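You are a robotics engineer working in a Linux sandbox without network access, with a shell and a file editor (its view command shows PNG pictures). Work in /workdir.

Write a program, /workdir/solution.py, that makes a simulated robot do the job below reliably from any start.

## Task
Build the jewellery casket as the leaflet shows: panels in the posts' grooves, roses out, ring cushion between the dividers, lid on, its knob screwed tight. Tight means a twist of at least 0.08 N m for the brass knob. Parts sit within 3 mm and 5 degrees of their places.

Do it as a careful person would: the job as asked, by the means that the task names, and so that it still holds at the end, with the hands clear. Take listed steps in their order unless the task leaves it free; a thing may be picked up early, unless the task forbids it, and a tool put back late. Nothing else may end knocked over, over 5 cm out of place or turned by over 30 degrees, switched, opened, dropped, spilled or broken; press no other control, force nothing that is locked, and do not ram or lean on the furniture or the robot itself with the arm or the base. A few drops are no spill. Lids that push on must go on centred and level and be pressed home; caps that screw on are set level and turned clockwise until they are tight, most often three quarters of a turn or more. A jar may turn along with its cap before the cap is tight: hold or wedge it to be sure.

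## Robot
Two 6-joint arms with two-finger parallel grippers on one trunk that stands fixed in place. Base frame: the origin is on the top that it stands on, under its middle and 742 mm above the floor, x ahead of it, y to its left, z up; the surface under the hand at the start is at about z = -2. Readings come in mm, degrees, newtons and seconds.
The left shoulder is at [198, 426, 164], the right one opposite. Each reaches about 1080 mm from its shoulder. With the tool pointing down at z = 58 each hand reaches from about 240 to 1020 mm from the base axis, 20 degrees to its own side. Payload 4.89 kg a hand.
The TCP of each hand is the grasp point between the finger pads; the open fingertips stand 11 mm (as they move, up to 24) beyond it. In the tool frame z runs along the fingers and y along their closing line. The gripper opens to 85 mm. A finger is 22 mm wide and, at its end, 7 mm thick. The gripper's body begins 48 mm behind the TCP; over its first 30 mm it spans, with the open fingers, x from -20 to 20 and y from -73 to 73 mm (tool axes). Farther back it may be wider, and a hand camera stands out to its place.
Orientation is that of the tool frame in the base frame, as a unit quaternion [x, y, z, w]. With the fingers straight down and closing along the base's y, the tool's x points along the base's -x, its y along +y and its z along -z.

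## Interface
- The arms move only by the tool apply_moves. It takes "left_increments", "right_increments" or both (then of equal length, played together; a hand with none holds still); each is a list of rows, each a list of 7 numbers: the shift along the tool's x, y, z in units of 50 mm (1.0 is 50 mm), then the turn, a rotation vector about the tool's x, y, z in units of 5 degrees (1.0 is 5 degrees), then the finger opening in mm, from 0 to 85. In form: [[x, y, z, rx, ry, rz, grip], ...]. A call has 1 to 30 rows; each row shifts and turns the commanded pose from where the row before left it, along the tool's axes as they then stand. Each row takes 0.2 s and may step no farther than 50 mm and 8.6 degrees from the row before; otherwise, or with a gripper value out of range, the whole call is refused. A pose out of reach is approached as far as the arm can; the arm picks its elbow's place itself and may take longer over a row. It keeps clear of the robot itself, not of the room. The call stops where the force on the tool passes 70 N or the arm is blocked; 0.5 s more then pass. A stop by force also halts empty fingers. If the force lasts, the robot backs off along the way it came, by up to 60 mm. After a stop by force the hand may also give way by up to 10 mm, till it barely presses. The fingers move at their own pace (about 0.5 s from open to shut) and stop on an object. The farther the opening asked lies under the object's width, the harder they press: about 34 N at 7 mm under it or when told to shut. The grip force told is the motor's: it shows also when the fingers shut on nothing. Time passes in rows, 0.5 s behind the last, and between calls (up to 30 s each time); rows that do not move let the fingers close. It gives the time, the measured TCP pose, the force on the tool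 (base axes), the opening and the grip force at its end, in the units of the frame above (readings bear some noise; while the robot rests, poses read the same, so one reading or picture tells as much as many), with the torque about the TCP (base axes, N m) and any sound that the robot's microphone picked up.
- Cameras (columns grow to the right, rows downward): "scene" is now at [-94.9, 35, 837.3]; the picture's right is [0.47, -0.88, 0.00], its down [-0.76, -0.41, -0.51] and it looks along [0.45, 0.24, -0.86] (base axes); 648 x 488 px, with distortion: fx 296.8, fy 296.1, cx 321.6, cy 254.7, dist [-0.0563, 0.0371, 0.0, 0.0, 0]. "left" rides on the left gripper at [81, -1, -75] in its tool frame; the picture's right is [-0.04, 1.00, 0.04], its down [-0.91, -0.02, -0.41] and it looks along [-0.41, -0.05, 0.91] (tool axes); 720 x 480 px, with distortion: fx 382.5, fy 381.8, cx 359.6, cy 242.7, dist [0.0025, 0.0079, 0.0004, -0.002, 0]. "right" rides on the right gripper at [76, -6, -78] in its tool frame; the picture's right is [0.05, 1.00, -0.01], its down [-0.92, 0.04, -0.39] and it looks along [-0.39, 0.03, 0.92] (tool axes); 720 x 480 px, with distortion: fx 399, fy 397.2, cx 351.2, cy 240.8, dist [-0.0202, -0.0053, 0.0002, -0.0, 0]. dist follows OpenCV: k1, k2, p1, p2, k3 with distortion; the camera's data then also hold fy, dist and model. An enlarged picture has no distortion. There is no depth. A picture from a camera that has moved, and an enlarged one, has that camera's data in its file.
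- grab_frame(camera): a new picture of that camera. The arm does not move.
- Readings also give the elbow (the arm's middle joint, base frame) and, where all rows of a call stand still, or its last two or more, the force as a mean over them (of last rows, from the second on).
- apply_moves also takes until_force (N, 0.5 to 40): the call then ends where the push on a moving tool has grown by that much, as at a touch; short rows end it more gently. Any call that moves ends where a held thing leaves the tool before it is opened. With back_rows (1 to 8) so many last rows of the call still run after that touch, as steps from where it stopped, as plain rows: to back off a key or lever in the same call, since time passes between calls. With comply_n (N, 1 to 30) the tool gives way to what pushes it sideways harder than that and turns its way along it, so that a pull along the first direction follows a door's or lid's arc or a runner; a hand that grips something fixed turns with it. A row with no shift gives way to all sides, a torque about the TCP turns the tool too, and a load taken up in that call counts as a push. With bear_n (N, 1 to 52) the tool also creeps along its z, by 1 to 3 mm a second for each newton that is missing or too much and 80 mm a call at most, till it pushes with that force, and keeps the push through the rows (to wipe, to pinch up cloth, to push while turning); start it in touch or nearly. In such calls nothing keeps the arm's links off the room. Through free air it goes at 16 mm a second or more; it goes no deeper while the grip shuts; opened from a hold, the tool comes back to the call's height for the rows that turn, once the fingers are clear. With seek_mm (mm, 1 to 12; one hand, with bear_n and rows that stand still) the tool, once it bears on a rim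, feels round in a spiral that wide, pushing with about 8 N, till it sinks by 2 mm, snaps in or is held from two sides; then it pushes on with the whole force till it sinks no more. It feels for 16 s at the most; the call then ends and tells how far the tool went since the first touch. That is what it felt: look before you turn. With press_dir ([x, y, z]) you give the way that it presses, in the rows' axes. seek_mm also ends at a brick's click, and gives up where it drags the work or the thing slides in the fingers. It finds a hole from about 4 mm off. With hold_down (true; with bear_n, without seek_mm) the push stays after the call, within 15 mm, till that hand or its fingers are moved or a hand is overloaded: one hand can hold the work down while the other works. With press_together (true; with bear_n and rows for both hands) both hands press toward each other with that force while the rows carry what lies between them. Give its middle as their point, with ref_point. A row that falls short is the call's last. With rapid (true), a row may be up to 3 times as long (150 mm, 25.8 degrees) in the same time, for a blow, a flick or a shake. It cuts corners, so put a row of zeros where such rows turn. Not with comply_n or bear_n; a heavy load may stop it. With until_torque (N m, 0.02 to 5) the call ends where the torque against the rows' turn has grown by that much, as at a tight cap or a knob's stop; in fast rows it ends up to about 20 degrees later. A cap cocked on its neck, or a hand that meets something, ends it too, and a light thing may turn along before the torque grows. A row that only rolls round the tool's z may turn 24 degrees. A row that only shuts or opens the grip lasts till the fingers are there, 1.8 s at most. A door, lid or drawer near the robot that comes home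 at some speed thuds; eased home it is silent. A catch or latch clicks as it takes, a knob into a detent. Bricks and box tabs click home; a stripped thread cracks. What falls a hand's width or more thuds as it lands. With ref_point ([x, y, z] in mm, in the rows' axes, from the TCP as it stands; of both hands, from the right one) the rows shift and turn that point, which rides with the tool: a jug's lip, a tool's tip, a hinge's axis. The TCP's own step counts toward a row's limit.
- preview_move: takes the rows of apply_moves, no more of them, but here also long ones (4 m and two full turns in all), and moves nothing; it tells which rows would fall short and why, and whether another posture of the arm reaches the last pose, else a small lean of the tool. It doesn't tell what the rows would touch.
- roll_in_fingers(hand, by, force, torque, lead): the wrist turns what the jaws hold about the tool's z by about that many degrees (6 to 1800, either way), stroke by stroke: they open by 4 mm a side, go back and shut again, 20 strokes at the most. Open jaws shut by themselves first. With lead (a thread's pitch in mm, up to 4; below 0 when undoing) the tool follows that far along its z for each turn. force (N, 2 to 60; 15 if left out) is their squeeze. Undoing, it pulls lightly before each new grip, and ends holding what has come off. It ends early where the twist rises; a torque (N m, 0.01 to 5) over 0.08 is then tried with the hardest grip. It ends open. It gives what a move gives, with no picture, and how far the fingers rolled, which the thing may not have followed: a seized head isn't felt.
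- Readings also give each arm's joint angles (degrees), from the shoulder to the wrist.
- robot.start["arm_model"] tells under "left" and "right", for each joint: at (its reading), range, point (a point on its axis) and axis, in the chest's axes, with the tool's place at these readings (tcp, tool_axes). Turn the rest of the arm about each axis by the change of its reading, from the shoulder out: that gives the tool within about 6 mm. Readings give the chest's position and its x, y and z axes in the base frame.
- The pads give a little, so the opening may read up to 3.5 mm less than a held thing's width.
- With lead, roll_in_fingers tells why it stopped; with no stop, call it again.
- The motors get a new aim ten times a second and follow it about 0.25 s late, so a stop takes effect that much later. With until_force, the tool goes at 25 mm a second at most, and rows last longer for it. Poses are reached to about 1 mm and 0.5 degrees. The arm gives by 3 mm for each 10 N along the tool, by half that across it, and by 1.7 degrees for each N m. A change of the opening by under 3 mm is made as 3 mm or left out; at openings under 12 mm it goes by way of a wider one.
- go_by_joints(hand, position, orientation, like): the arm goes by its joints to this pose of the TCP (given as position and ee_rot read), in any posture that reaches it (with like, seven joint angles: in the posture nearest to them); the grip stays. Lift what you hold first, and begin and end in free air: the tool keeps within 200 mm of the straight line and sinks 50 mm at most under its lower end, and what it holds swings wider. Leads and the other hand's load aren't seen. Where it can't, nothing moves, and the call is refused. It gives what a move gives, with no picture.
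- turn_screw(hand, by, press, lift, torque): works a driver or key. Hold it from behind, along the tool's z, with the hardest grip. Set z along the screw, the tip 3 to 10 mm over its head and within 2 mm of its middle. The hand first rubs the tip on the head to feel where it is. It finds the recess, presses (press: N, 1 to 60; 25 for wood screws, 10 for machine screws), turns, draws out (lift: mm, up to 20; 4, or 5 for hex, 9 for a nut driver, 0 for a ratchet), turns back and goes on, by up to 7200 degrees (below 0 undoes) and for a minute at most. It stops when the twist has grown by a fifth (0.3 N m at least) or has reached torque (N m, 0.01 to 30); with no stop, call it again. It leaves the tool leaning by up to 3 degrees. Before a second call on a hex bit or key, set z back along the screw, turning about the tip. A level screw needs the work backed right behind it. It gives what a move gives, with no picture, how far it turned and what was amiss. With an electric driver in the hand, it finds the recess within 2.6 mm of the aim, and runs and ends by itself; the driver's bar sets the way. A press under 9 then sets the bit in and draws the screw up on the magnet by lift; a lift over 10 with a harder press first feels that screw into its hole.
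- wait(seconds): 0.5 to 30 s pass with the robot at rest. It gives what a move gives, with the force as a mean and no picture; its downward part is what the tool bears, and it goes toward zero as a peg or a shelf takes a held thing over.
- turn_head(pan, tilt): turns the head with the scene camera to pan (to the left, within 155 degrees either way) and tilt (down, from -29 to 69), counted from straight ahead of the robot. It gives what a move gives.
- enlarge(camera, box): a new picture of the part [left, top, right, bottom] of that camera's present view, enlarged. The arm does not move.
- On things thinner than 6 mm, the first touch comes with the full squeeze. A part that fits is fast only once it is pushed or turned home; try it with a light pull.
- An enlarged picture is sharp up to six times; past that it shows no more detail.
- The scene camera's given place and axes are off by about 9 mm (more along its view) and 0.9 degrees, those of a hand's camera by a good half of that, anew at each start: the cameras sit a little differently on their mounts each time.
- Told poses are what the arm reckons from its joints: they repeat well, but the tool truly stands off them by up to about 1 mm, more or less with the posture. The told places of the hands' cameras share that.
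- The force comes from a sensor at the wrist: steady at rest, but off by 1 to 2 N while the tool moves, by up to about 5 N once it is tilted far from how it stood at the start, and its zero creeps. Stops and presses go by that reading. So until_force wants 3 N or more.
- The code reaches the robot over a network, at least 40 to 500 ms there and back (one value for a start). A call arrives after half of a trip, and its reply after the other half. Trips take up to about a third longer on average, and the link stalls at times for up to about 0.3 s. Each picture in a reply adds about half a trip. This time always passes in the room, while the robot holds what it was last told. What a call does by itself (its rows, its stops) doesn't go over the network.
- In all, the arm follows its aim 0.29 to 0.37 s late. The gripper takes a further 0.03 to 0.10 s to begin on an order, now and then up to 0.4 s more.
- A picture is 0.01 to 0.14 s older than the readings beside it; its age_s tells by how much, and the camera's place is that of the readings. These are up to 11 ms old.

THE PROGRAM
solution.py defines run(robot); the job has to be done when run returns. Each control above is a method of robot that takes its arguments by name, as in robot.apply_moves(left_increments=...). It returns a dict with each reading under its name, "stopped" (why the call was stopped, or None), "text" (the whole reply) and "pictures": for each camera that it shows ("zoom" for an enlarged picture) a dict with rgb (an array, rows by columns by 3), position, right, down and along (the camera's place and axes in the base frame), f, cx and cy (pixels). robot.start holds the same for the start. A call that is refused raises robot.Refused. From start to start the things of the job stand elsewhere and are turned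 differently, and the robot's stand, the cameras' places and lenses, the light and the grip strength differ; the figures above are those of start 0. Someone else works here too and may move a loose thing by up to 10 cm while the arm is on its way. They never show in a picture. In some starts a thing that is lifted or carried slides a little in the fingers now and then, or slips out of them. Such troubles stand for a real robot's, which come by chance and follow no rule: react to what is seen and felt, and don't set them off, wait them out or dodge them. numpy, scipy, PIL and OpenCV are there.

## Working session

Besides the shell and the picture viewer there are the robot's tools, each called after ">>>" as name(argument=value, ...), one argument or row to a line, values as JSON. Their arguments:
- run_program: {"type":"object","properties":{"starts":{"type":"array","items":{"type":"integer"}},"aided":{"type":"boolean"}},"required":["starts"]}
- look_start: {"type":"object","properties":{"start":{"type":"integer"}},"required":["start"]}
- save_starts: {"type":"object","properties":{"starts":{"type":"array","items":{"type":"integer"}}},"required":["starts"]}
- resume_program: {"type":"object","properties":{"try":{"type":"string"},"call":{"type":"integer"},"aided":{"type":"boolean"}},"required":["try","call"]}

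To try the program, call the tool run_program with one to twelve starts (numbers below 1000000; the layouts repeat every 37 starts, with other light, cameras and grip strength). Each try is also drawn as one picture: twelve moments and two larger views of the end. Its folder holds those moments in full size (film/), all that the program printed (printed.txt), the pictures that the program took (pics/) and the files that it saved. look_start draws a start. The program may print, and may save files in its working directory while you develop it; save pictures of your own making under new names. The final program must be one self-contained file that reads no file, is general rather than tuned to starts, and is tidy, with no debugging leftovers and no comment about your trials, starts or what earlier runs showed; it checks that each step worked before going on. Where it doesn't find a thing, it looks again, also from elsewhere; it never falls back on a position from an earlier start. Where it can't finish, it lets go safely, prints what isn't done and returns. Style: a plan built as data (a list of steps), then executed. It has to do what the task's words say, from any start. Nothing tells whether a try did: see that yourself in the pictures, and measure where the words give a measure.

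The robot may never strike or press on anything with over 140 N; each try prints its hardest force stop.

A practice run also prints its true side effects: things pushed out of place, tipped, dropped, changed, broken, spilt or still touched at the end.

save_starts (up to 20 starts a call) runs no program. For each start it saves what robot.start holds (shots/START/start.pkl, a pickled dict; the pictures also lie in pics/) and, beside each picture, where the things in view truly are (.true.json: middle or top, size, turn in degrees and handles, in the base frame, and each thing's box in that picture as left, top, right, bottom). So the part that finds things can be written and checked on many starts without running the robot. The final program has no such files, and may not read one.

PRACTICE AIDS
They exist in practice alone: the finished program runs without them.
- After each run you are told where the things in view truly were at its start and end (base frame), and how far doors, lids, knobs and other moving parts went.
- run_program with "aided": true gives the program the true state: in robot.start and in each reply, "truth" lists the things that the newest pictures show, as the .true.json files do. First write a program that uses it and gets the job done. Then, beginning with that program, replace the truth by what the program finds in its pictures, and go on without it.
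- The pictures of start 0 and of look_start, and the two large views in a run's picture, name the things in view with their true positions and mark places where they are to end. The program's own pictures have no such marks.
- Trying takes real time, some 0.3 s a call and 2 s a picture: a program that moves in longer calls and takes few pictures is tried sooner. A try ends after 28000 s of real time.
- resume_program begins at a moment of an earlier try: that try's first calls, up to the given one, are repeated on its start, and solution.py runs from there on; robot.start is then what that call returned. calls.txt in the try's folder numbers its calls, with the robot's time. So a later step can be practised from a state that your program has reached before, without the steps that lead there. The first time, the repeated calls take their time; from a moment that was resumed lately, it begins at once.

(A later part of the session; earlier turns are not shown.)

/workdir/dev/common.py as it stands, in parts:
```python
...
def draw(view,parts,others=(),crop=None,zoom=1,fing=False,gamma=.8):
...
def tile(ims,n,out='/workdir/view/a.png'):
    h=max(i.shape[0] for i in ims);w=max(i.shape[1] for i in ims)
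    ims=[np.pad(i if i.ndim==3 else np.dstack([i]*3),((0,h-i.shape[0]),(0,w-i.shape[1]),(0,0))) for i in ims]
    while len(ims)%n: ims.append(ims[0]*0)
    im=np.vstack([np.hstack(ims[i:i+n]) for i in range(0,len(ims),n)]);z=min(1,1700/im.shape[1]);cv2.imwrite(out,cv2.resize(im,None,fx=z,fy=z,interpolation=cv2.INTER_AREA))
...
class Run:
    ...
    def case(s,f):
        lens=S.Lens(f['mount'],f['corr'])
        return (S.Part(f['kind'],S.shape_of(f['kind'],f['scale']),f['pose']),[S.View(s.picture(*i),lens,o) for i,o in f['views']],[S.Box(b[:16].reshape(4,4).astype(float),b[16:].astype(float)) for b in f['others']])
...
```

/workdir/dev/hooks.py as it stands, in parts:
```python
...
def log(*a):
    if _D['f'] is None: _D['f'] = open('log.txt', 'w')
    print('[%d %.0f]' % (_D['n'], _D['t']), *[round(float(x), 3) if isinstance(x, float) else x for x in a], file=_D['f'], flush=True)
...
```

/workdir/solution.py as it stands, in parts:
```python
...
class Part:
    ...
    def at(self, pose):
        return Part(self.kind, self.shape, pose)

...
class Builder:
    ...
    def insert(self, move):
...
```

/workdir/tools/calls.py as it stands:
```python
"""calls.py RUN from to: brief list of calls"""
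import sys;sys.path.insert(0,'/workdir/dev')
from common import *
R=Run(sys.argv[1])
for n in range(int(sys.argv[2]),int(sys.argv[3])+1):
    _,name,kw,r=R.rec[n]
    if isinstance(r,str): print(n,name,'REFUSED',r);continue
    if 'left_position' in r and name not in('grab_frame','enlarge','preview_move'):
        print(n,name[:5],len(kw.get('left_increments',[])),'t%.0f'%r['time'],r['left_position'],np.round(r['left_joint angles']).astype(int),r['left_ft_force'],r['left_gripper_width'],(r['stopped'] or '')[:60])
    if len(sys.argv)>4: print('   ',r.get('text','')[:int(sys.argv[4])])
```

>>> run_program(
  starts=[0,2,3,4,5,8,10],
)

```text
start 0: the program ran to its end; ended at 1084 s after 899 calls; force stops 0; side effects: none; picture: runs/011_start0/film.png
truly, at the start (base frame, mm): corner post middle [342.0, 489.0, 38.0], turned 52.0 degrees; corner post middle [330.0, 432.0, 39.0], turned 60.0 degrees; corner post middle [297.0, 392.0, 39.0], turned -129.0 degrees; corner post middle [265.0, 352.0, 39.0], turned -30.0 degrees; long rose panel middle [597.0, 463.0, 32.0], turned 50.0 degrees; long rose panel middle [646.0, 444.0, 32.0], turned 61.0 degrees; short rose panel middle [496.0, 534.0, 32.0], turned 55.0 degrees; short rose panel middle [457.0, 583.0, 32.0], turned 51.0 degrees; divider middle [557.0, 508.0, 24.0], turned 51.0 degrees; divider middle [486.0, 566.0, 24.0], turned 51.0 degrees; ring cushion middle [197.0, 246.0, 22.0], turned 62.0 degrees; casket lid middle [303.0, 126.0, 28.0], turned 51.0 degrees; brass knob middle [158.0, 167.0, 20.0], turned 116.0 degrees; casket leaflet middle [625.0, 180.0, 131.0], turned -128.0 degrees; casket plinth middle [425.0, 321.0, 19.0], turned -129.0 degrees; yellow shorts middle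 [189.0, -118.0, 31.0], its own corners (two of the hem, then the upper outer ends) [[149.0, -153.0, -1.0], [244.0, -224.0, 0.0], [323.0, -148.0, 2.0], [224.0, -33.0, 1.0]], the middle of its top edge [260.0, -155.0, 0.0], 18% lying open
truly, at the end (base frame, mm): corner post middle [416.0, 227.0, 44.0], turned 51.0 degrees; casket lid middle [303.0, 125.0, 28.0], turned 51.0 degrees; brass knob middle [158.0, 167.0, 20.0], turned 116.0 degrees; casket plinth middle [425.0, 321.0, 19.0], turned -129.0 degrees; blue work board middle [394.0, 346.0, 9.0], turned -129.0 degrees; yellow shorts middle [189.0, -118.0, 31.0], its own corners (two of the hem, then the upper outer ends) [[149.0, -153.0, -1.0], [244.0, -224.0, 0.0], [323.0, -148.0, 2.0], [224.0, -33.0, 1.0]], the middle of its top edge [260.0, -155.0, 0.0], 18% lying open; casket leaflet middle [625.0, 180.0, 131.0], turned -128.0 degrees
slide the short panels into the grooves, roses out: the short panel jams on its way down
put the lid on: the fingers met something above the lid
put the lid on: the fingers met something above the lid
put the lid on: the fingers met something above the lid
Not done: put the lid on; screw the knob tight; take the hand clear

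start 2: the program ran to its end; ended at 1073 s after 793 calls; force stops 0; side effects: none; picture: runs/011_start2/film.png
truly, at the start (base frame, mm): corner post middle [410.0, 531.0, 37.0], turned -133.0 degrees; corner post middle [345.0, 414.0, 38.0], turned -133.0 degrees; corner post middle [312.0, 378.0, 38.0], turned 47.0 degrees; corner post middle [234.0, 300.0, 37.0], turned 41.0 degrees; long rose panel middle [596.0, 442.0, 32.0], turned 47.0 degrees; long rose panel middle [627.0, 413.0, 32.0], turned 47.0 degrees; short rose panel middle [469.0, 560.0, 32.0], turned 11.0 degrees; short rose panel middle [501.0, 531.0, 32.0], turned 47.0 degrees; divider middle [532.0, 501.0, 24.0], turned 47.0 degrees; divider middle [569.0, 456.0, 24.0], turned 47.0 degrees; ring cushion middle [191.0, 256.0, 22.0], turned -110.0 degrees; casket lid middle [300.0, 134.0, 28.0], turned 39.0 degrees; brass knob middle [157.0, 184.0, 21.0], turned 36.0 degrees; casket leaflet middle [648.0, 197.0, 132.0], turned -132.0 degrees; casket plinth middle [428.0, 303.0, 20.0], turned -133.0 degrees; yellow shorts middle [165.0, -122.0, 33.0], its own corners (two of the hem, then the upper outer ends) [[124.0, -154.0, 1.0], [213.0, -230.0, 1.0], [297.0, -161.0, 3.0], [206.0, -39.0, 3.0]], the middle of its top edge [234.0, -163.0, 1.0], 18% lying open
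truly, at the end (base frame, mm): corner post middle [514.0, 324.0, 43.0], turned 138.0 degrees; corner post middle [412.0, 215.0, 43.0], turned 47.0 degrees; corner post middle [340.0, 282.0, 43.0], turned -43.0 degrees; long rose panel middle [463.0, 269.0, 49.0], turned 47.0 degrees; short rose panel middle [376.0, 248.0, 49.0], turned -43.0 degrees; divider middle [413.0, 288.0, 41.0], turned -43.0 degrees; casket lid middle [300.0, 134.0, 28.0], turned 39.0 degrees; brass knob middle [157.0, 184.0, 21.0], turned 36.0 degrees; casket plinth middle [427.0, 303.0, 20.0], turned -133.0 degrees; blue work board middle [401.0, 328.0, 10.0], turned -133.0 degrees; yellow shorts middle [165.0, -122.0, 33.0], its own corners (two of the hem, then the upper outer ends) [[124.0, -154.0, 1.0], [213.0, -230.0, 1.0], [297.0, -161.0, 3.0], [206.0, -39.0, 3.0]], the middle of its top edge [234.0, -163.0, 1.0], 18% lying open; casket leaflet middle [648.0, 197.0, 132.0], turned -132.0 degrees
put the lid on: the fingers met something above the lid
put the lid on: the fingers met something above the lid
put the lid on: the fingers met something above the lid
Not done: put the lid on; screw the knob tight; take the hand clear

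start 3: the program ran to its end; ended at 1425 s after 1044 calls; force stops 0; side effects: none; picture: runs/011_start3/film.png
truly, at the start (base frame, mm): corner post middle [415.0, 496.0, 36.0], turned -41.0 degrees; corner post middle [333.0, 401.0, 37.0], turned -134.0 degrees; corner post middle [299.0, 366.0, 37.0], turned -134.0 degrees; corner post middle [265.0, 331.0, 37.0], turned -134.0 degrees; long rose panel middle [583.0, 424.0, 30.0], turned -134.0 degrees; long rose panel middle [614.0, 393.0, 30.0], turned 46.0 degrees; short rose panel middle [491.0, 514.0, 30.0], turned 74.0 degrees; short rose panel middle [552.0, 454.0, 30.0], turned 46.0 degrees; divider middle [460.0, 544.0, 23.0], turned 46.0 degrees; divider middle [538.0, 474.0, 23.0], turned 55.0 degrees; ring cushion middle [181.0, 254.0, 21.0], turned -39.0 degrees; casket lid middle [285.0, 122.0, 26.0], turned 53.0 degrees; brass knob middle [160.0, 165.0, 19.0], turned -69.0 degrees; casket leaflet middle [558.0, 104.0, 131.0], turned -135.0 degrees; casket plinth middle [413.0, 288.0, 18.0], turned -134.0 degrees; blue work board middle [386.0, 315.0, 9.0], turned -134.0 degrees
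truly, at the end (base frame, mm): corner post middle [325.0, 269.0, 41.0], turned -45.0 degrees; corner post middle [500.0, 308.0, 41.0], turned 135.0 degrees; corner post middle [395.0, 201.0, 41.0], turned 46.0 degrees; long rose panel middle [448.0, 255.0, 47.0], turned 46.0 degrees; short rose panel middle [360.0, 234.0, 47.0], turned -44.0 degrees; short rose panel middle [466.0, 342.0, 47.0], turned 136.0 degrees; divider middle [398.0, 273.0, 40.0], turned -44.0 degrees; casket lid middle [285.0, 122.0, 26.0], turned 53.0 degrees; brass knob middle [160.0, 165.0, 19.0], turned -69.0 degrees; casket plinth middle [413.0, 289.0, 18.0], turned -134.0 degrees; blue work board middle [386.0, 315.0, 9.0], turned -134.0 degrees; casket leaflet middle [558.0, 104.0, 131.0], turned -135.0 degrees; yellow shorts middle [141.0, -130.0, 31.0], its own corners (two of the hem, then the upper outer ends) [[98.0, -161.0, 0.0], [186.0, -240.0, 0.0], [271.0, -172.0, 2.0], [183.0, -48.0, 1.0]], the middle of its top edge [208.0, -172.0, 0.0], 18% lying open
slide the short panels into the grooves, roses out: the short panel jams on its way down
stand the dividers in the lining: the divider does not go home
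put the lid on: the fingers met something above the lid
put the lid on: the fingers met something above the lid
put the lid on: the fingers met something above the lid
Not done: put the lid on; screw the knob tight; take the hand clear

start 4: the program ran to its end; ended at 990 s after 796 calls; force stops 0; side effects: none; picture: runs/011_start4/film.png
truly, at the start (base frame, mm): corner post middle [333.0, 437.0, 38.0], turned 43.0 degrees; corner post middle [274.0, 352.0, 39.0], turned -137.0 degrees; corner post middle [236.0, 316.0, 39.0], turned -137.0 degrees; corner post middle [172.0, 268.0, 38.0], turned -151.0 degrees; long rose panel middle [542.0, 362.0, 32.0], turned 43.0 degrees; long rose panel middle [591.0, 317.0, 32.0], turned 53.0 degrees; short rose panel middle [511.0, 395.0, 32.0], turned -175.0 degrees; short rose panel middle [449.0, 463.0, 32.0], turned 80.0 degrees; divider middle [418.0, 497.0, 24.0], turned 43.0 degrees; divider middle [480.0, 429.0, 24.0], turned 43.0 degrees; ring cushion middle [138.0, 168.0, 22.0], turned 76.0 degrees; casket lid middle [214.0, 58.0, 28.0], turned 40.0 degrees; brass knob middle [52.0, 144.0, 20.0], turned -178.0 degrees; casket leaflet middle [481.0, 24.0, 130.0], turned -135.0 degrees; casket plinth middle [353.0, 227.0, 19.0], turned -137.0 degrees; blue work board middle [326.0, 257.0, 9.0], turned -137.0 degrees
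truly, at the end (base frame, mm): corner post middle [259.0, 211.0, 44.0], turned -47.0 degrees; corner post middle [447.0, 243.0, 44.0], turned 132.0 degrees; corner post middle [329.0, 135.0, 44.0], turned 43.0 degrees; long rose panel middle [388.0, 189.0, 50.0], turned 43.0 degrees; short rose panel middle [294.0, 173.0, 50.0], turned -47.0 degrees; casket lid middle [214.0, 58.0, 28.0], turned 40.0 degrees; brass knob middle [52.0, 144.0, 20.0], turned -178.0 degrees; casket plinth middle [353.0, 227.0, 19.0], turned -137.0 degrees; blue work board middle [326.0, 257.0, 9.0], turned -137.0 degrees; casket leaflet middle [481.0, 24.0, 130.0], turned -135.0 degrees; yellow shorts middle [58.0, -174.0, 31.0], its own corners (two of the hem, then the upper outer ends) [[14.0, -203.0, -1.0], [97.0, -286.0, -1.0], [186.0, -223.0, 1.0], [105.0, -95.0, 1.0]], the middle of its top edge [123.0, -220.0, -1.0], 18% lying open
put the lid on: the fingers met something above the lid
put the lid on: the fingers met something above the lid
put the lid on: the fingers met something above the lid
Not done: put the lid on; screw the knob tight; take the hand clear

start 5: the program ran to its end; ended at 1110 s after 830 calls; force stops 0; side effects: none; picture: runs/011_start5/film.png
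truly, at the start (base frame, mm): corner post middle [415.0, 459.0, 36.0], turned -139.0 degrees; corner post middle [378.0, 427.0, 36.0], turned -139.0 degrees; corner post middle [331.0, 416.0, 35.0], turned 128.0 degrees; corner post middle [301.0, 313.0, 35.0], turned -103.0 degrees; long rose panel middle [627.0, 405.0, 29.0], turned 46.0 degrees; long rose panel middle [656.0, 399.0, 29.0], turned 41.0 degrees; short rose panel middle [543.0, 528.0, 29.0], turned -139.0 degrees; short rose panel middle [540.0, 557.0, 29.0], turned -144.0 degrees; divider middle [600.0, 463.0, 22.0], turned -138.0 degrees; divider middle [571.0, 495.0, 22.0], turned -139.0 degrees; ring cushion middle [216.0, 283.0, 20.0], turned -77.0 degrees; casket lid middle [315.0, 141.0, 26.0], turned -79.0 degrees; brass knob middle [143.0, 209.0, 18.0], turned 38.0 degrees; casket leaflet middle [636.0, 146.0, 130.0], turned -138.0 degrees; casket plinth middle [449.0, 310.0, 17.0], turned -139.0 degrees; blue work board middle [425.0, 338.0, 8.0], turned -139.0 degrees
truly, at the end (base frame, mm): corner post middle [426.0, 225.0, 41.0], turned 41.0 degrees; corner post middle [538.0, 324.0, 41.0], turned 132.0 degrees; long rose panel middle [482.0, 275.0, 46.0], turned 41.0 degrees; short rose panel middle [506.0, 361.0, 46.0], turned 131.0 degrees; short rose panel middle [394.0, 262.0, 46.0], turned -49.0 degrees; casket lid middle [315.0, 141.0, 26.0], turned -79.0 degrees; brass knob middle [143.0, 209.0, 18.0], turned 38.0 degrees; casket plinth middle [450.0, 311.0, 17.0], turned -138.0 degrees; blue work board middle [425.0, 338.0, 8.0], turned -139.0 degrees; yellow shorts middle [147.0, -87.0, 31.0], its own corners (two of the hem, then the upper outer ends) [[102.0,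 -115.0, -1.0], [184.0, -200.0, -1.0], [274.0, -139.0, 1.0], [195.0, -9.0, 1.0]], the middle of its top edge [211.0, -134.0, -1.0], 18% lying open; casket leaflet middle [636.0, 146.0, 130.0], turned -138.0 degrees
put the lid on: the fingers met something above the lid
put the lid on: the fingers met something above the lid
put the lid on: the fingers met something above the lid
Not done: put the lid on; screw the knob tight; take the hand clear

start 8: the program ran to its end; ended at 1090 s after 929 calls; force stops 0; side effects: none; picture: runs/011_start8/film.png
truly, at the start (base frame, mm): corner post middle [321.0, 402.0, 37.0], turned -98.0 degrees; corner post middle [281.0, 339.0, 38.0], turned -148.0 degrees; corner post middle [245.0, 307.0, 38.0], turned 32.0 degrees; corner post middle [209.0, 275.0, 38.0], turned 41.0 degrees; long rose panel middle [534.0, 321.0, 31.0], turned 45.0 degrees; long rose panel middle [558.0, 283.0, 31.0], turned 45.0 degrees; short rose panel middle [449.0, 412.0, 31.0], turned 48.0 degrees; short rose panel middle [501.0, 374.0, 31.0], turned 41.0 degrees; divider middle [406.0, 469.0, 24.0], turned -173.0 degrees; divider middle [493.0, 400.0, 24.0], turned -132.0 degrees; ring cushion middle [139.0, 171.0, 22.0], turned 37.0 degrees; casket lid middle [219.0, 63.0, 28.0], turned 36.0 degrees; brass knob middle [78.0, 131.0, 20.0], turned -139.0 degrees; casket leaflet middle [518.0, 53.0, 132.0], turned -135.0 degrees; casket plinth middle [351.0, 222.0, 19.0], turned -139.0 degrees; blue work board middle [327.0, 250.0, 10.0], turned -139.0 degrees
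truly, at the end (base frame, mm): corner post middle [439.0, 235.0, 42.0], turned 130.0 degrees; corner post middle [328.0, 136.0, 42.0], turned 41.0 degrees; corner post middle [264.0, 209.0, 42.0], turned -48.0 degrees; long rose panel middle [384.0, 186.0, 48.0], turned 42.0 degrees; short rose panel middle [296.0, 173.0, 48.0], turned -48.0 degrees; divider middle [336.0, 208.0, 40.0], turned 132.0 degrees; casket lid middle [219.0, 63.0, 28.0], turned 36.0 degrees; brass knob middle [78.0, 131.0, 20.0], turned -139.0 degrees; casket plinth middle [351.0, 222.0, 19.0], turned -139.0 degrees; blue work board middle [327.0, 250.0, 10.0], turned -139.0 degrees; casket leaflet middle [518.0, 53.0, 132.0], turned -135.0 degrees; yellow shorts middle [48.0, -175.0, 33.0], its own corners (two of the hem, then the upper outer ends) [[3.0, -202.0, 1.0], [85.0, -288.0, 1.0], [175.0, -226.0, 3.0], [97.0, -96.0, 3.0]], the middle of its top edge [112.0, -222.0, 1.0], 18% lying open
truly, parts that move: pink mailer right inner wall turns from 90 (shut) to 0 (open) degrees: 0 at the start, 0 to 0 on the way, 0 at the end
slide the short panels into the grooves, roses out: the short panel jams on its way down
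put the lid on: the fingers met something above the lid
put the lid on: the fingers met something above the lid
put the lid on: the fingers met something above the lid
Not done: put the lid on; screw the knob tight; take the hand clear

start 10: the program crashed; ended at 699 s after 450 calls; force stops 0; side effects: none; picture: runs/011_start10/film.png
truly, at the start (base frame, mm): corner post middle [393.0, 389.0, 36.0], turned 40.0 degrees; corner post middle [355.0, 356.0, 36.0], turned 31.0 degrees; corner post middle [316.0, 324.0, 36.0], turned 33.0 degrees; corner post middle [253.0, 278.0, 35.0], turned 175.0 degrees; long rose panel middle [616.0, 354.0, 29.0], turned 40.0 degrees; long rose panel middle [653.0, 307.0, 29.0], turned 39.0 degrees; short rose panel middle [529.0, 457.0, 29.0], turned -113.0 degrees; short rose panel middle [499.0, 501.0, 29.0], turned -128.0 degrees; divider middle [587.0, 389.0, 21.0], turned -173.0 degrees; divider middle [558.0, 423.0, 21.0], turned 40.0 degrees; ring cushion middle [192.0, 171.0, 19.0], turned 43.0 degrees; casket lid middle [281.0, 64.0, 25.0], turned 35.0 degrees; brass knob middle [108.0, 157.0, 17.0], turned 98.0 degrees; casket leaflet middle [565.0, 50.0, 128.0], turned -140.0 degrees; casket plinth middle [426.0, 232.0, 16.0], turned -140.0 degrees; blue work board middle [401.0, 262.0, 7.0], turned -140.0 degrees
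truly, at the end (base frame, mm): corner post middle [460.0, 315.0, 41.0], turned -141.0 degrees; corner post middle [338.0, 218.0, 41.0], turned -51.0 degrees; corner post middle [402.0, 139.0, 41.0], turned 39.0 degrees; corner post middle [523.0, 236.0, 41.0], turned 129.0 degrees; long rose panel middle [398.0, 267.0, 46.0], turned -141.0 degrees; long rose panel middle [463.0, 187.0, 46.0], turned 39.0 degrees; short rose panel middle [539.0, 449.0, 29.0], turned -114.0 degrees; short rose panel middle [508.0, 494.0, 29.0], turned -129.0 degrees; divider middle [594.0, 380.0, 21.0], turned -174.0 degrees; divider middle [566.0, 415.0, 21.0], turned 39.0 degrees; ring cushion middle [194.0, 170.0, 19.0], turned 42.0 degrees; casket lid middle [281.0, 62.0, 25.0], turned 34.0 degrees; brass knob middle [110.0, 158.0, 17.0], turned 97.0 degrees; casket leaflet middle [565.0, 50.0, 128.0], turned -140.0 degrees; casket plinth middle [430.0, 227.0, 16.0], turned -141.0 degrees; blue work board middle [405.0, 257.0, 7.0], turned -141.0 degrees
slide the short panels into the grooves, roses out: the short panel is stuck
slide the short panels into the grooves, roses out: the hand fell short of its aim
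slide the short panels into the grooves, roses out: the hand fell short of its aim
Traceback (most recent call last):
  File "solution.py", line 1725, in run
    try: _run(robot)
         ~~~~^^^^^^^
  File "solution.py", line 1654, in run
    builder.free_hand()
    ~~~~~~~~~~~~~~~~~^^
  File "solution.py", line 1616, in free_hand
    self.let_go()
    ~~~~~~~~~~~^^
  File "solution.py", line 1449, in let_go
    arm.rise(45, 8.0)
    ~~~~~~~~^^^^^^^^^
  File "solution.py", line 922, in rise
    self.glide(raised(self.aim, height), step)
    ~~~~~~~~~~^^^^^^^^^^^^^^^^^^^^^^^^^^^^^^^^
  File "solution.py", line 919, in glide
    self.fly(line(self.aim, goal, step))
    ~~~~~~~~^^^^^^^^^^^^^^^^^^^^^^^^^^^^
  File "solution.py", line 915, in fly
    self.check_arrival(poses[-1])
    ~~~~~~~~~~~~~~~~~~^^^^^^^^^^^
  File "solution.py", line 910, in check_arrival
    raise Trouble("the hand fell short of its aim")
<run_path>.Trouble: the hand fell short of its aim
```

```bash
cd /workdir; cat > tools/tr.sh <<'EOF'
#!/bin/bash
# tr.sh RUN pattern [before] [after]
grep -m1 -B${3:-14} -A${4:-0} "$2" /workdir/runs/$1/log.txt | grep -v "grooves \[np\|inlay\|standing\|rose \[\|opened" | cut -c1-${W:-150}
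EOF
chmod +x tools/tr.sh; tools/tr.sh 011_start2 "met something" 34; for s in 0 3 8; do echo "## $s"; tools/tr.sh 011_start$s "jams" 10; done; echo; tools/tr.sh 011_start3 "not go home" 13; echo; tools/tr.sh 011_start10 "stuck" 15 5
```

```text
[596 830] measure long panel 0.78 0.70 [ 0.02 -0.21  0.05  0.    0.01  0.09] (463.9 269.8 24.5 yaw -132.9 tilt 0.1)
[596 830] measure long panel 0.62 0.62 [-0.9   0.03  0.01 -0.    0.02 -0.26] (390.9 336.5 24.6 yaw 46.2 tilt 0.2)
[596 830] fitting 0.635 0.309 -0.048 [ 0.8   0.51  0.35  0.87  0.9   0.74 -0.02 -0.38]
[604 841] measure cushion 0.69 0.63 [-0.18 -0.12 -0.04  0.02  0.02 -0.1 ] (191.0 256.4 7.7 yaw -110.3 tilt 0.0)
[607 847] settle 2 0.64 [-0.58  0.04  0.41 -0.12 -0.13  0.02]
[608 850] feel 30.4 of 31.5 False 4.0 [-0.5 -0.1 -0.5] [-0.03  0.   -0.03] [-0.02 -0.44 -0.13  0.02]
[609 852] gripped 34.8 [-0.4  0.4  0.6] [-0.18 -0.24 -1.45  0.17  0.17 -0.05]
[610 854] feel -15.2 of -16.0 False 5.0 [-0.7  0.  -1.4] [-0.03  0.    0.  ] [ 0.01  0.03 -0.02  0.01]
[612 854] measure cushion 0.73 0.73 [-0.63 -0.22  0.19  0.14  0.01  0.12] (190.6 256.4 23.0 yaw -110.2 tilt 0.3)
[612 854] hold [ 0.54  0.63  1.34  0.02 -0.31 -0.12] loose 0.82 [-2.14  0.52  1.45  0.08  1.5   0.17]
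[616 860] measure cushion 0.78 0.78 [-0.06  0.02  0.06 -0.12 -0.09  0.1 ] (427.1 302.8 92.0 yaw -133.1 tilt 0.0)
[616 860] hold [ 0.45  0.76  1.27  0.13 -0.19 -0.19] loose 0.78 [ 0.27  0.89  1.1   0.49  0.16 -0.06]
[617 862] settle 1 0.52 [ 0.06 -0.22 -0.03 -0.06  0.07  0.18]
[618 865] feel 13.9 of 14.1 False 3.0 [-1.1  0.2 -0.7] [-0.08 -0.08 -0.01] [ 0.23 -0.21  0.06 -0.33]
[619 867] settle 1 0.65 [-0.29  0.2   0.66 -0.05 -0.19  0.29]
[620 870] feel 4.4 of 5.0 False 3.0 [-0.8  0.6 -1. ] [-0.02 -0.08 -0.01] [ 0.06  0.06 -0.24 -0.21]
[620 870] PECK [0. 0.] [0. 0.] False [ 0.    0.27 -2.63]
[621 874] feel 14.1 of 13.8 False 3.0 [-0.6  0.7 -0.9] [ 0.03 -0.07 -0.01] [-0.31  0.48  0.22  0.17]
[626 885] feel 16.2 of 19.1 True 4.0 [ 0.   0.6 -0.3] [ 0.08 -0.03 -0.02] [-0.11 -0.01  0.   -0.03]
[626 885] pressed, left -0.12
[635 894] measure cushion 0.84 0.82 [ 0.03  0.25 -0.19 -0.03 -0.07 -0.3 ] (427.5 302.8 30.9 yaw -133.5 tilt 0.1)
[635 894] INSPECT cushion [ 0.66  0.56 -0.19 -0.03 -0.07 -0.35]
[635 894] ==== PLAN 9 put the lid on
[635 894] ==== STEP 12 lid
[638 894] MOVE lid (299.9 134.7 16.9 yaw 39.0 tilt 0.2) pitch 0 cost 1.1 (427.5 303.7 66.5 yaw 46.8 tilt 0.0) True
[644 901] measure short panel 0.89 0.88 [ 0.05 -0.34  0.   -0.07  0.   -0.14] (478.4 358.2 24.7 yaw -43.2 tilt 0.2)
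[644 901] measure short panel 0.92 0.92 [ 0.28  0.73  0.   -0.1   0.   -0.12] (375.5 248.4 25.1 yaw 137.1 tilt 0.2)
[644 901] measure long panel 0.91 0.91 [0.47 0.13 0.   0.04 0.   0.24] (391.1 336.9 24.6 yaw 46.5 tilt 0.3)
[644 901] measure long panel 0.77 0.59 [ 0.49 -0.15  0.01  0.01  0.   -0.08] (463.5 269.5 24.5 yaw -133.0 tilt 0.1)
[644 901] fitting -0.719 -0.223 -0.015 [-0.67 -1.02 -0.51 -0.67 -0.31  0.8  -0.99 -0.38]
[652 911] measure lid 0.96 0.96 [ 0.08 -0.12 -0.02  0.1   0.05  0.02] (300.0 134.7 16.8 yaw 39.0 tilt 0.3)
[656 919] settle 3 0.12 [ 0.01 -0.09 -0.21 -0.2  -0.02  0.08]
[657 922] feel 25.2 of 32.2 True 4.0 [-0.2  1.  -0.2] [ 0.06 -0.09 -0.03] [ 0.28  0.11  0.25 -0.43]
[657 922] TROUBLE the fingers met something above the lid
## 0
[434 525] measure short panel 0.74 0.74 [-1.03 -0.21 -0.    0.01  0.    0.  ] (375.6 259.8 97.5 yaw 140.9 tilt 0.4)
[434 525] hold [-1.18  0.34 -0.39  0.01 -0.31 -0.01] loose 0.70 [ 6.24 -1.04 -9.2  -0.06 -0.44  1.73]
[440 534] settle 6 1.13 [ 0.12 -0.21  0.06  0.06 -0.15 -0.07]
[441 541] feel 10.6 of 10.6 False 2.5 [-0.3 -0.5  0.3] [-0.1   0.03 -0.02] [ 0.1  -0.07  0.39 -0.06]
[441 541] PECK [0. 0.] [0. 0.] False [46.86  0.03 -7.87] [-46.04  -0.07  -3.51]
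[442 543] feel 8.1 of 8.2 False 3.0 [-0.7 -0.4  0.1] [-0.11 -0.04  0.01] [-0.29 -0.37 -0.3   0.04]
[443 547] feel 26.9 of 31.9 True 3.0 [-0.7 -0.2  0.1] [-0.1  -0.1  -0.01] [-0.71  0.51  0.18  0.04]
[444 548] feel 0.1 of 5.0 True 3.5 [-0.9 -0.3  0.1] [-0.08 -0.09  0.02] [-0.54  0.24  0.03 -0.07]
[445 549] feel -0.1 of 4.9 True 4.5 [-0.2 -0.4  0.6] [-0.13 -0.09 -0.01] [-0.53  0.1   0.03 -0.07]
[446 551] feel 0.1 of 5.0 True 6.0 [-0.1 -0.2  0.4] [-0.06 -0.11 -0.01] [-0.54  0.24  0.03 -0.07]
[446 551] TROUBLE the short panel jams on its way down
## 3
[438 598] PECK [0. 0.] [0. 0.] True [43.52 -0.39  0.3 ] [-43.86  -0.16   5.44]
[439 599] feel -1.9 of -2.1 False 10.0 [ 0.  -0.8  0.5] [-0.14  0.07 -0.01] [-0.23  0.25  0.05 -0.48]
[441 603] settle 2 0.61 [-0.05  0.18 -0.36  0.09  0.03 -0.07]
[442 609] feel 11.8 of 11.1 False 2.5 [ 0.6 -0.2  0.8] [ 0.01  0.11 -0.  ] [-0.83 -0.11  0.03 -0.07]
[442 609] PECK [0. 0.] [0. 0.] False [42.85  0.24 -8.91] [-44.55   0.12  -3.96]
[443 612] feel 7.6 of 7.6 False 3.0 [ 0.6 -0.4  0.5] [-0.02  0.11 -0.01] [-0.14  0.22  0.19  0.14]
[444 616] feel 27.2 of 28.9 True 3.0 [ 0.6 -0.2  0.8] [ 0.02  0.08 -0.01] [0.21 0.16 0.19 0.14]
[445 617] feel -0.1 of 1.7 True 3.5 [ 0.5 -0.4  0.9] [-0.03  0.07 -0.  ] [0.28 0.23 0.14 0.14]
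[446 619] feel 0.1 of 1.8 True 4.5 [ 0.9 -0.2  1.2] [0.03 0.12 0.  ] [0.14 0.22 0.14 0.14]
[447 620] feel 0.0 of 1.7 True 6.0 [ 0.5 -0.2  1.5] [-0.02  0.13  0.01] [0.14 0.37 0.14 0.14]
[447 620] TROUBLE the short panel jams on its way down
## 8
[450 529] PECK [0. 0.] [0. 0.] True [42.68 -0.78  0.39] [-43.21  -0.76   5.38]
[451 530] feel -2.1 of -2.1 False 10.0 [ 0.4  0.1 -0.1] [ 0.06 -0.01  0.02] [-0.26 -0.31  0.01  0.01]
[454 535] settle 3 0.67 [ 0.25 -0.13  0.1  -0.13  0.05 -0.09]
[455 541] feel 10.9 of 10.6 False 2.5 [-0.2  0.1  0.3] [ 0.03 -0.04 -0.  ] [-0.67 -0.43  0.05 -0.09]
[455 541] PECK [0. 0.] [0. 0.] False [42.3   0.4  -8.47] [-43.6    0.26  -3.56]
[456 543] feel 8.0 of 8.0 False 3.0 [ 0.8 -0.5 -0.1] [0.05 0.08 0.03] [-0.2  -0.09 -0.19 -0.09]
[457 547] feel 26.2 of 28.1 True 3.0 [0.  0.  0.4] [ 0.06 -0.02  0.01] [ 0.23  0.02 -0.13 -0.25]
[458 548] feel 0.2 of 1.9 True 3.5 [-0.3  0.6  0.6] [-0.01 -0.03 -0.  ] [-0.2  -0.09  0.37  0.27]
[459 549] feel 0.0 of 1.7 True 4.5 [0.4 0.8 0.3] [ 0.12 -0.06  0.01] [-0.05  0.18  0.17 -0.14]
[460 551] feel 0.0 of 1.7 True 6.0 [-0.1  0.   0.3] [-0.   -0.    0.02] [-0.12  0.11  0.32  0.37]
[460 551] TROUBLE the short panel jams on its way down

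[638 886] measure divider 0.78 0.78 [ 1.26 -0.21 -0.    0.    0.    0.01] (398.1 274.8 88.9 yaw 135.8 tilt 0.4)
[638 886] hold [ 1.27  0.63  1.08  0.   -0.29 -0.01] loose 0.85 [-1.49  0.26  7.32  0.3  -1.88  0.44]
[639 888] settle 1 0.71 [-0.24  0.01 -0.18  0.15 -0.22  0.1 ]
[640 894] feel 40.2 of 39.2 False 3.0 [ 0.5 -0.3  0.9] [-0.01  0.08  0.  ] [-0.04 -0.2   0.1   0.14]
[644 901] settle 4 0.96 [-0.21 -0.19 -0.29 -0.1  -0.47  0.15]
[645 905] feel 5.6 of 6.0 True 2.5 [-0.1 -0.2  0.8] [-0.05  0.02  0.  ] [0.06 0.24 0.33 0.25]
[645 905] PECK [0. 0.] [0. 0.] True [46.09 -0.19 -2.54]
[646 907] feel 0.5 of 8.7 True 5.0 [ 0.9 -0.4  1.7] [-0.    0.08 -0.01] [ 0.71  0.09 -0.9  -0.26]
[646 907] home? left 4.16 3.5
[647 909] feel 0.5 of 8.2 True 7.0 [ 0.7 -0.2  1.3] [0.01 0.08 0.  ] [ 0.36  0.15 -0.39 -0.26]
[647 909] home? left 3.67 3.5
[648 911] feel 0.0 of 7.7 True 9.0 [ 0.4 -0.3  1.4] [-0.01  0.03 -0.01] [ 0.29  0.22 -0.39 -0.37]
[648 911] home? left 3.67 3.5
[648 911] TROUBLE the divider does not go home

[419 638] fitting 0.125 -0.56 -0.468 [ 0.02  0.23  0.21  0.04 -0.93 -0.19 -0.19 -0.93]
[427 649] measure short panel 0.79 0.63 [ 0.55  0.23  0.25 -0.19 -0.02 -0.18] (500.3 501.6 4.9 yaw 52.3 tilt 0.2)
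[429 654] settle 1 0.44 [-0.07  0.3  -0.23  0.07  0.02  0.3 ]
[430 658] feel 33.3 of 32.2 False 4.0 [-0.2  0.1  0.3] [ 0.05  0.01 -0.02] [-0.04  0.02  0.07 -0.21]
[431 660] gripped 4.0 [-0.8  0.7  0.6] [-0.05  0.16  0.87 -0.09  0.07 -0.21]
[432 662] feel -0.1 of 0.0 False 8.0 [-2.9  5.   0.1] [-0.06  0.03 -0.81] [-0.45  0.94 -0.31 -1.76]
[433 664] feel -0.2 of -15.9 True 5.0 [ 0.1 -0.4 -0.2] [ 0.06 -0.04 -0.63] [-0.4   0.89 -0.38 -2.52]
[434 665] feel -0.1 of -15.7 True 5.0 [-0.7 -0.1  0. ] [ 0.05 -0.02 -0.63] [-0.26 -0.93 -0.31 -0.14]
[435 667] feel -0.1 of 0.4 False 8.0 [-3.4  3.9 -0.3] [-0.07  0.03 -0.89] [-0.54  1.36 -0.05 -0.15]
[436 669] feel -0.2 of -15.5 True 5.0 [ 0.7 -0.6  0.1] [ 0.12  0.07 -0.64] [-0.41  0.37 -0.09 -0.62]
[437 671] feel 0.3 of 0.7 True 8.0 [-0.5  2.  -0.3] [-0.09  0.02 -0.77] [ 0.48 -3.24  0.19  1.88]
[438 672] feel -0.1 of -15.6 True 5.0 [-0.2 -0.6 -0.3] [ 0.   -0.03 -0.65] [ 0.54 -3.28  0.04  1.52]
[439 675] feel 0.1 of 0.5 False 8.0 [-2.5  3.1  2.6] [ 0.09  0.05 -0.97] [ 0.12  0.41  0.17 -0.11]
[440 676] feel -0.1 of -15.6 True 5.0 [-0.4  0.2  0.5] [ 0.09 -0.   -0.73] [ 0.19  0.13 -0.08 -0.36]
[442 680] TROUBLE the short panel is stuck
[446 690] TROUBLE the hand fell short of its aim
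[448 694] TROUBLE the hand fell short of its aim
```

```bash
cd /workdir && grep -il "stud" runs/00[3-6]*/solution.py; grep -n -i -B2 -A12 "stud" runs/006_start0/solution.py | head -50; cut -c1-200 runs/006_start0/printed.txt | head -30; python tools/calls.py 011_start2 653 658; tools/tr.sh 011_start8 "jams" 28 8 | grep -v "feel\|settle"; tools/tr.sh 011_start0 "jams" 22 8 | grep -v "settle"
```

```text
go right [474.  24. 400.] -> [473.9  24.2 399.3] rot err [0. 0. 0.] F [-0.1  0.  -0.3] w 85.2 None [34.3, 14.4, 0.0, 66.0, 80.4, 90.0, 34.3] t 1.4 real 0.9 []
go right [ 450 -400  400] -> [ 449.3 -400.5  401.3] rot err [0.23 0.   0.  ] F [-0.2  0.7  0.2] w 85.2 None [-17.4, -16.4, 0.0, 95.8, 79.4, 89.8, -17.4] t 4.3 real 2.0 []
go left [400 500 330] -> [400.1 499.9 330. ] rot err [ 0.11 -0.11  0.  ] F [-0.5 -0.4  0.1] w 85.2 None [-35.7, -23.4, 0.0, 110.8, 87.4, 90.1, -35.7] t 7.1 real 1.8 []
go left [425 321 130] -> [424.8 320.5 129.9] rot err [ 0.11 -0.11 -0.11] F [-0.3  0.3  0. ] w 85.2 None [-5.5, -10.5, 0.0, 132.8, 122.3, 90.1, -5.5] t 9.3 real 1.8 []
653 apply 4 t914 [299.6, 134.5, 87.5] [ 29  -6   0 137 131  90 -22] [0.3, 0.8, -0.2] 16.0 
654 apply 4 t916 [300.3, 135.2, 79.4] [ 29  -5   0 138 132  90 -22] [0.1, 0.8, -0.2] 16.0 
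655 apply 4 t917 [299.8, 133.7, 79.5] [ 29  -5   0 138 132  90 -22] [0.6, 0.9, -0.6] 16.0 
656 apply 4 t919 [300.0, 134.5, 79.6] [ 29  -5   0 138 132  90 -22] [0.4, 0.4, -0.4] 16.0 
657 apply 13 t922 [300.0, 134.8, 54.4] [ 29  -2   0 140 138  90 -22] [-0.2, 1.0, -0.2] 16.0 stopped in row 12 (left hand): the force on the tool changed
658 apply 3 t924 [300.1, 134.7, 54.2] [ 29  -2   0 140 138  90 -22] [0.2, 0.7, -0.4] 25.2 
[426 494] gripped 3.6 [ 0.4 -0.2  0.7] [-0.05  0.15  0.4   0.05 -0.05  0.13]
[429 496] measure short panel 0.92 0.92 [ 0.42 -0.49  0.   -0.01 -0.    0.  ] (449.3 412.3 23.4 yaw -131.6 tilt 0.3)
[429 496] hold [ 0.47  0.48 -0.4  -0.01  0.06 -0.  ] loose 0.94 [ 0.25  0.5   0.11 -0.12  0.26 -0.11]
[434 505] measure short panel 0.86 0.86 [ 1.71 -0.1  -0.   -0.   -0.    0.  ] (295.6 175.0 96.9 yaw 131.9 tilt 0.3)
[434 505] hold [ 2.17  0.59 -0.41 -0.01  0.06 -0.01] loose 0.94 [-0.26  0.44  8.06 -0.11  0.3  -0.  ]
[438 511] PECK [0. 0.] [0. 0.] True [42.7  -0.19  0.7 ] [-43.21  -0.17   5.46]
[445 522] PECK [0. 0.] [0. 0.] True [42.56  0.46  0.67] [-43.34   0.32   5.5 ]
[450 529] PECK [0. 0.] [0. 0.] True [42.68 -0.78  0.39] [-43.21  -0.76   5.38]
[455 541] PECK [0. 0.] [0. 0.] False [42.3   0.4  -8.47] [-43.6    0.26  -3.56]
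[460 551] TROUBLE the short panel jams on its way down
[468 563] measure short panel 0.87 0.87 [-0.06 -0.01 -0.   -0.    0.   -0.  ] (198.8 195.2 32.4 yaw 161.5 tilt 0.3)
[468 563] hold [ 2.11  0.6  -0.4  -0.01  0.05 -0.01] loose 0.95 [ 0.11  0.64  7.41  0.11 -0.12 -0.19]
[516 606] lid match 0.813
[516 606] lid (218.9 63.8 16.6 yaw 36.0 tilt 0.1) 0.938
[400 489] ==== STEP 7 short panel
[405 489] MOVE short panel (457.6 582.1 7.9 yaw -129.3 tilt 0.2) pitch 0 cost 1.4 (374.9 259.2 25.4 yaw 140.8 tilt 0.0) True
[415 498] measure post 0.98 0.98 [-0.23  0.71  0.   -0.   -0.03 -0.21] (335.4 291.9 11.9 yaw -39.5 tilt 0.1)
[415 498] measure post 0.88 0.86 [ 0.32 -0.18 -0.02 -0.08  0.02 -0.1 ] (415.8 226.9 12.6 yaw 51.0 tilt 0.2)
[415 498] fitting -0.283 -0.734 0.318 [-0.47 -0.09 -0.08 -0.49 -0.48 -0.99 -0.99 -0.48]
[423 507] measure short panel 0.91 0.83 [-0.39 -0.01  0.15  0.01 -0.01 -0.09] (457.9 582.4 7.1 yaw -129.4 tilt 0.0)
[426 514] feel 32.4 of 32.1 False 4.0 [-0.6  0.1  0.2] [ 0.07 -0.06 -0.01] [ 0.14 -0.41  0.3  -0.18]
[427 515] gripped 4.0 [-0.5 -0.1 -0.2] [ 0.14 -0.41  0.39 -0.15  0.3  -0.18]
[428 518] feel -16.0 of -16.0 False 5.0 [-0.3  0.2 -0.9] [ 0.03 -0.01  0.01] [0.32 0.39 0.   0.  ]
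[430 518] measure short panel 0.91 0.91 [-0.   -0.12 -0.    0.    0.    0.  ] (457.4 582.2 23.3 yaw -129.3 tilt 0.2)
[430 518] hold [-0.15  0.12 -0.39  0.   -0.31 -0.  ] loose 0.93 [ 0.44  0.31 -2.64 -0.11 -0.31 -0.62]
[434 525] measure short panel 0.74 0.74 [-1.03 -0.21 -0.    0.01  0.    0.  ] (375.6 259.8 97.5 yaw 140.9 tilt 0.4)
[434 525] hold [-1.18  0.34 -0.39  0.01 -0.31 -0.01] loose 0.70 [ 6.24 -1.04 -9.2  -0.06 -0.44  1.73]
[441 541] feel 10.6 of 10.6 False 2.5 [-0.3 -0.5  0.3] [-0.1   0.03 -0.02] [ 0.1  -0.07  0.39 -0.06]
[441 541] PECK [0. 0.] [0. 0.] False [46.86  0.03 -7.87] [-46.04  -0.07  -3.51]
[442 543] feel 8.1 of 8.2 False 3.0 [-0.7 -0.4  0.1] [-0.11 -0.04  0.01] [-0.29 -0.37 -0.3   0.04]
[443 547] feel 26.9 of 31.9 True 3.0 [-0.7 -0.2  0.1] [-0.1  -0.1  -0.01] [-0.71  0.51  0.18  0.04]
[444 548] feel 0.1 of 5.0 True 3.5 [-0.9 -0.3  0.1] [-0.08 -0.09  0.02] [-0.54  0.24  0.03 -0.07]
[445 549] feel -0.1 of 4.9 True 4.5 [-0.2 -0.4  0.6] [-0.13 -0.09 -0.01] [-0.53  0.1   0.03 -0.07]
[446 551] feel 0.1 of 5.0 True 6.0 [-0.1 -0.2  0.4] [-0.06 -0.11 -0.01] [-0.54  0.24  0.03 -0.07]
[446 551] TROUBLE the short panel jams on its way down
[448 559] feel -72.1 of -72.0 False 6.0 [-0.3  0.3 -0.4] [-0.01 -0.04  0.01] [-0.34 -0.11  0.15 -0.  ]
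[454 564] measure short panel 0.70 0.70 [-0.78  0.07 -0.    0.01  0.    0.01] (575.6 389.9 32.3 yaw 170.3 tilt 0.5)
[454 564] hold [-1.96  0.28 -0.4   0.01 -0.31 -0.01] loose 0.91 [ 1.52  0.09  3.07 -0.81 -1.07 -0.41]
[455 567] feel 15.6 of 19.1 True 4.0 [-0.8  0.2  0.5] [-0.01 -0.08 -0.  ] [ 0.44  0.23  0.15 -0.33]
[502 608] lid match 0.846
[502 608] lid (303.2 124.9 17.0 yaw -129.4 tilt 0.2) 0.917
```

```bash
cd /workdir/dev && cat > /tmp/v.py <<'EOF'
import sys;sys.path.insert(0,'/workdir/dev')
from common import *
ims=[]
for run,ns in (('011_start8',(429,434)),('011_start0',(430,434)),('011_start3',range(630,640)),('011_start2',range(320,345))):
    R=Run(run)
    for f in R.fits:
        if f['n'] in ns and f['tag']=='check_hold.measure':
            part,views,others=R.case(f);ims+=[draw(v,[part.at(f['out'])],others)[:,180:540] for v in views];print(run,f['n'],f['kind'])
tile(ims,4)
EOF
python /tmp/v.py; cd ..; grep -l -i "lid" runs/00[3-6]*/solution.py; grep -n "w [0-9]\.\|w 1[0-9]\." runs/00[3-6]*/printed.txt | cut -c1-170 | head
```

```text
011_start8 429 short panel
011_start8 434 short panel
011_start0 430 short panel
011_start0 434 short panel
011_start3 634 divider
011_start3 638 divider
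011_start2 320 long panel
runs/004_start0/solution.py
runs/005_start0/solution.py
runs/005_start26/solution.py
runs/005_start7/solution.py
runs/004_start0/printed.txt:19:go left [342 489 200] -> [341.9 488.7 200.4] rot err [0. 0. 0.] F [-0.2  0.1 -0.3] w 18.0 None [-40.9, -32.0, 0.0, 134.1, 102.1, 90.3, -78.
runs/004_start0/printed.txt:21:go left [350  30 360] -> [347.4  30.1 360.1] rot err [-0.07  0.25 -0.39] F [ 0.  -0.4 -0.2] w 18.0 None [37.5, -3.7, 0.0, 91.7, 88.3, 89.9,
runs/004_start0/printed.txt:22:go left [350  30 360] -> [351.   30.6 360.3] rot err [ 0.03  0.16 -0.04] F [-0.2 -0.2 -0.4] w 18.0 None [37.3, -3.3, 0.0, 91.2, 87.9, 90.2,
runs/004_start0/printed.txt:23:go left [350  30 420] -> [349.2  30.1 420.1] rot err [-0.13  0.22  0.32] F [-0.5 -0.1  0.1] w 18.0 None [37.3, -2.6, 0.0, 81.9, 79.4, 89.8,
runs/004_start0/printed.txt:24:go left [342 489 200] -> [343.4 488.9 201.6] rot err [ 0.18 -0.18 -0.07] F [-0.5 -0.7 -0.1] w 18.0 None [-40.8, -31.9, 0.0, 133.9, 102.1, 9
runs/004_start0/printed.txt:25:go left [342 489  78] -> [341.6 488.8  77.7] rot err [-0.07  0.15 -0.07] F [-0.2 -0.4  0.3] w 18.0 None [-41.5, -20.9, 0.0, 148.9, 127.9, 8
runs/004_start0/printed.txt:26:go left [342 489  66] -> [342.3 489.2  69.7] rot err [-0.11  0.04  0.  ] F [-0.5  0.1  0.7] w 18.0 stopped in row 1 (left hand): the force 
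runs/004_start0/printed.txt:40:go left [303 126 120] -> [303.5 127.1 119.7] rot err [ 0.14 -0.29  0.44] F [-0.8 -0.1  0.1] w 16.4 None [29.8, -8.8, 0.0, 133.3, 124.2, 90.
runs/004_start0/printed.txt:41:go left [303 126  66] -> [302.5 126.   66.6] rot err [-0.03  0.25 -0.07] F [-0.3 -0.3 -0.3] w 16.4 None [29.9, -2.4, 0.0, 138.1, 135.8, 89.
runs/004_start0/printed.txt:43:go left [303 126  44] -> [302.9 126.   54.6] rot err [0. 0. 0.] F [-0.2  0.1  0.3] w 16.4 stopped in row 9 (left hand): the force on the to
```

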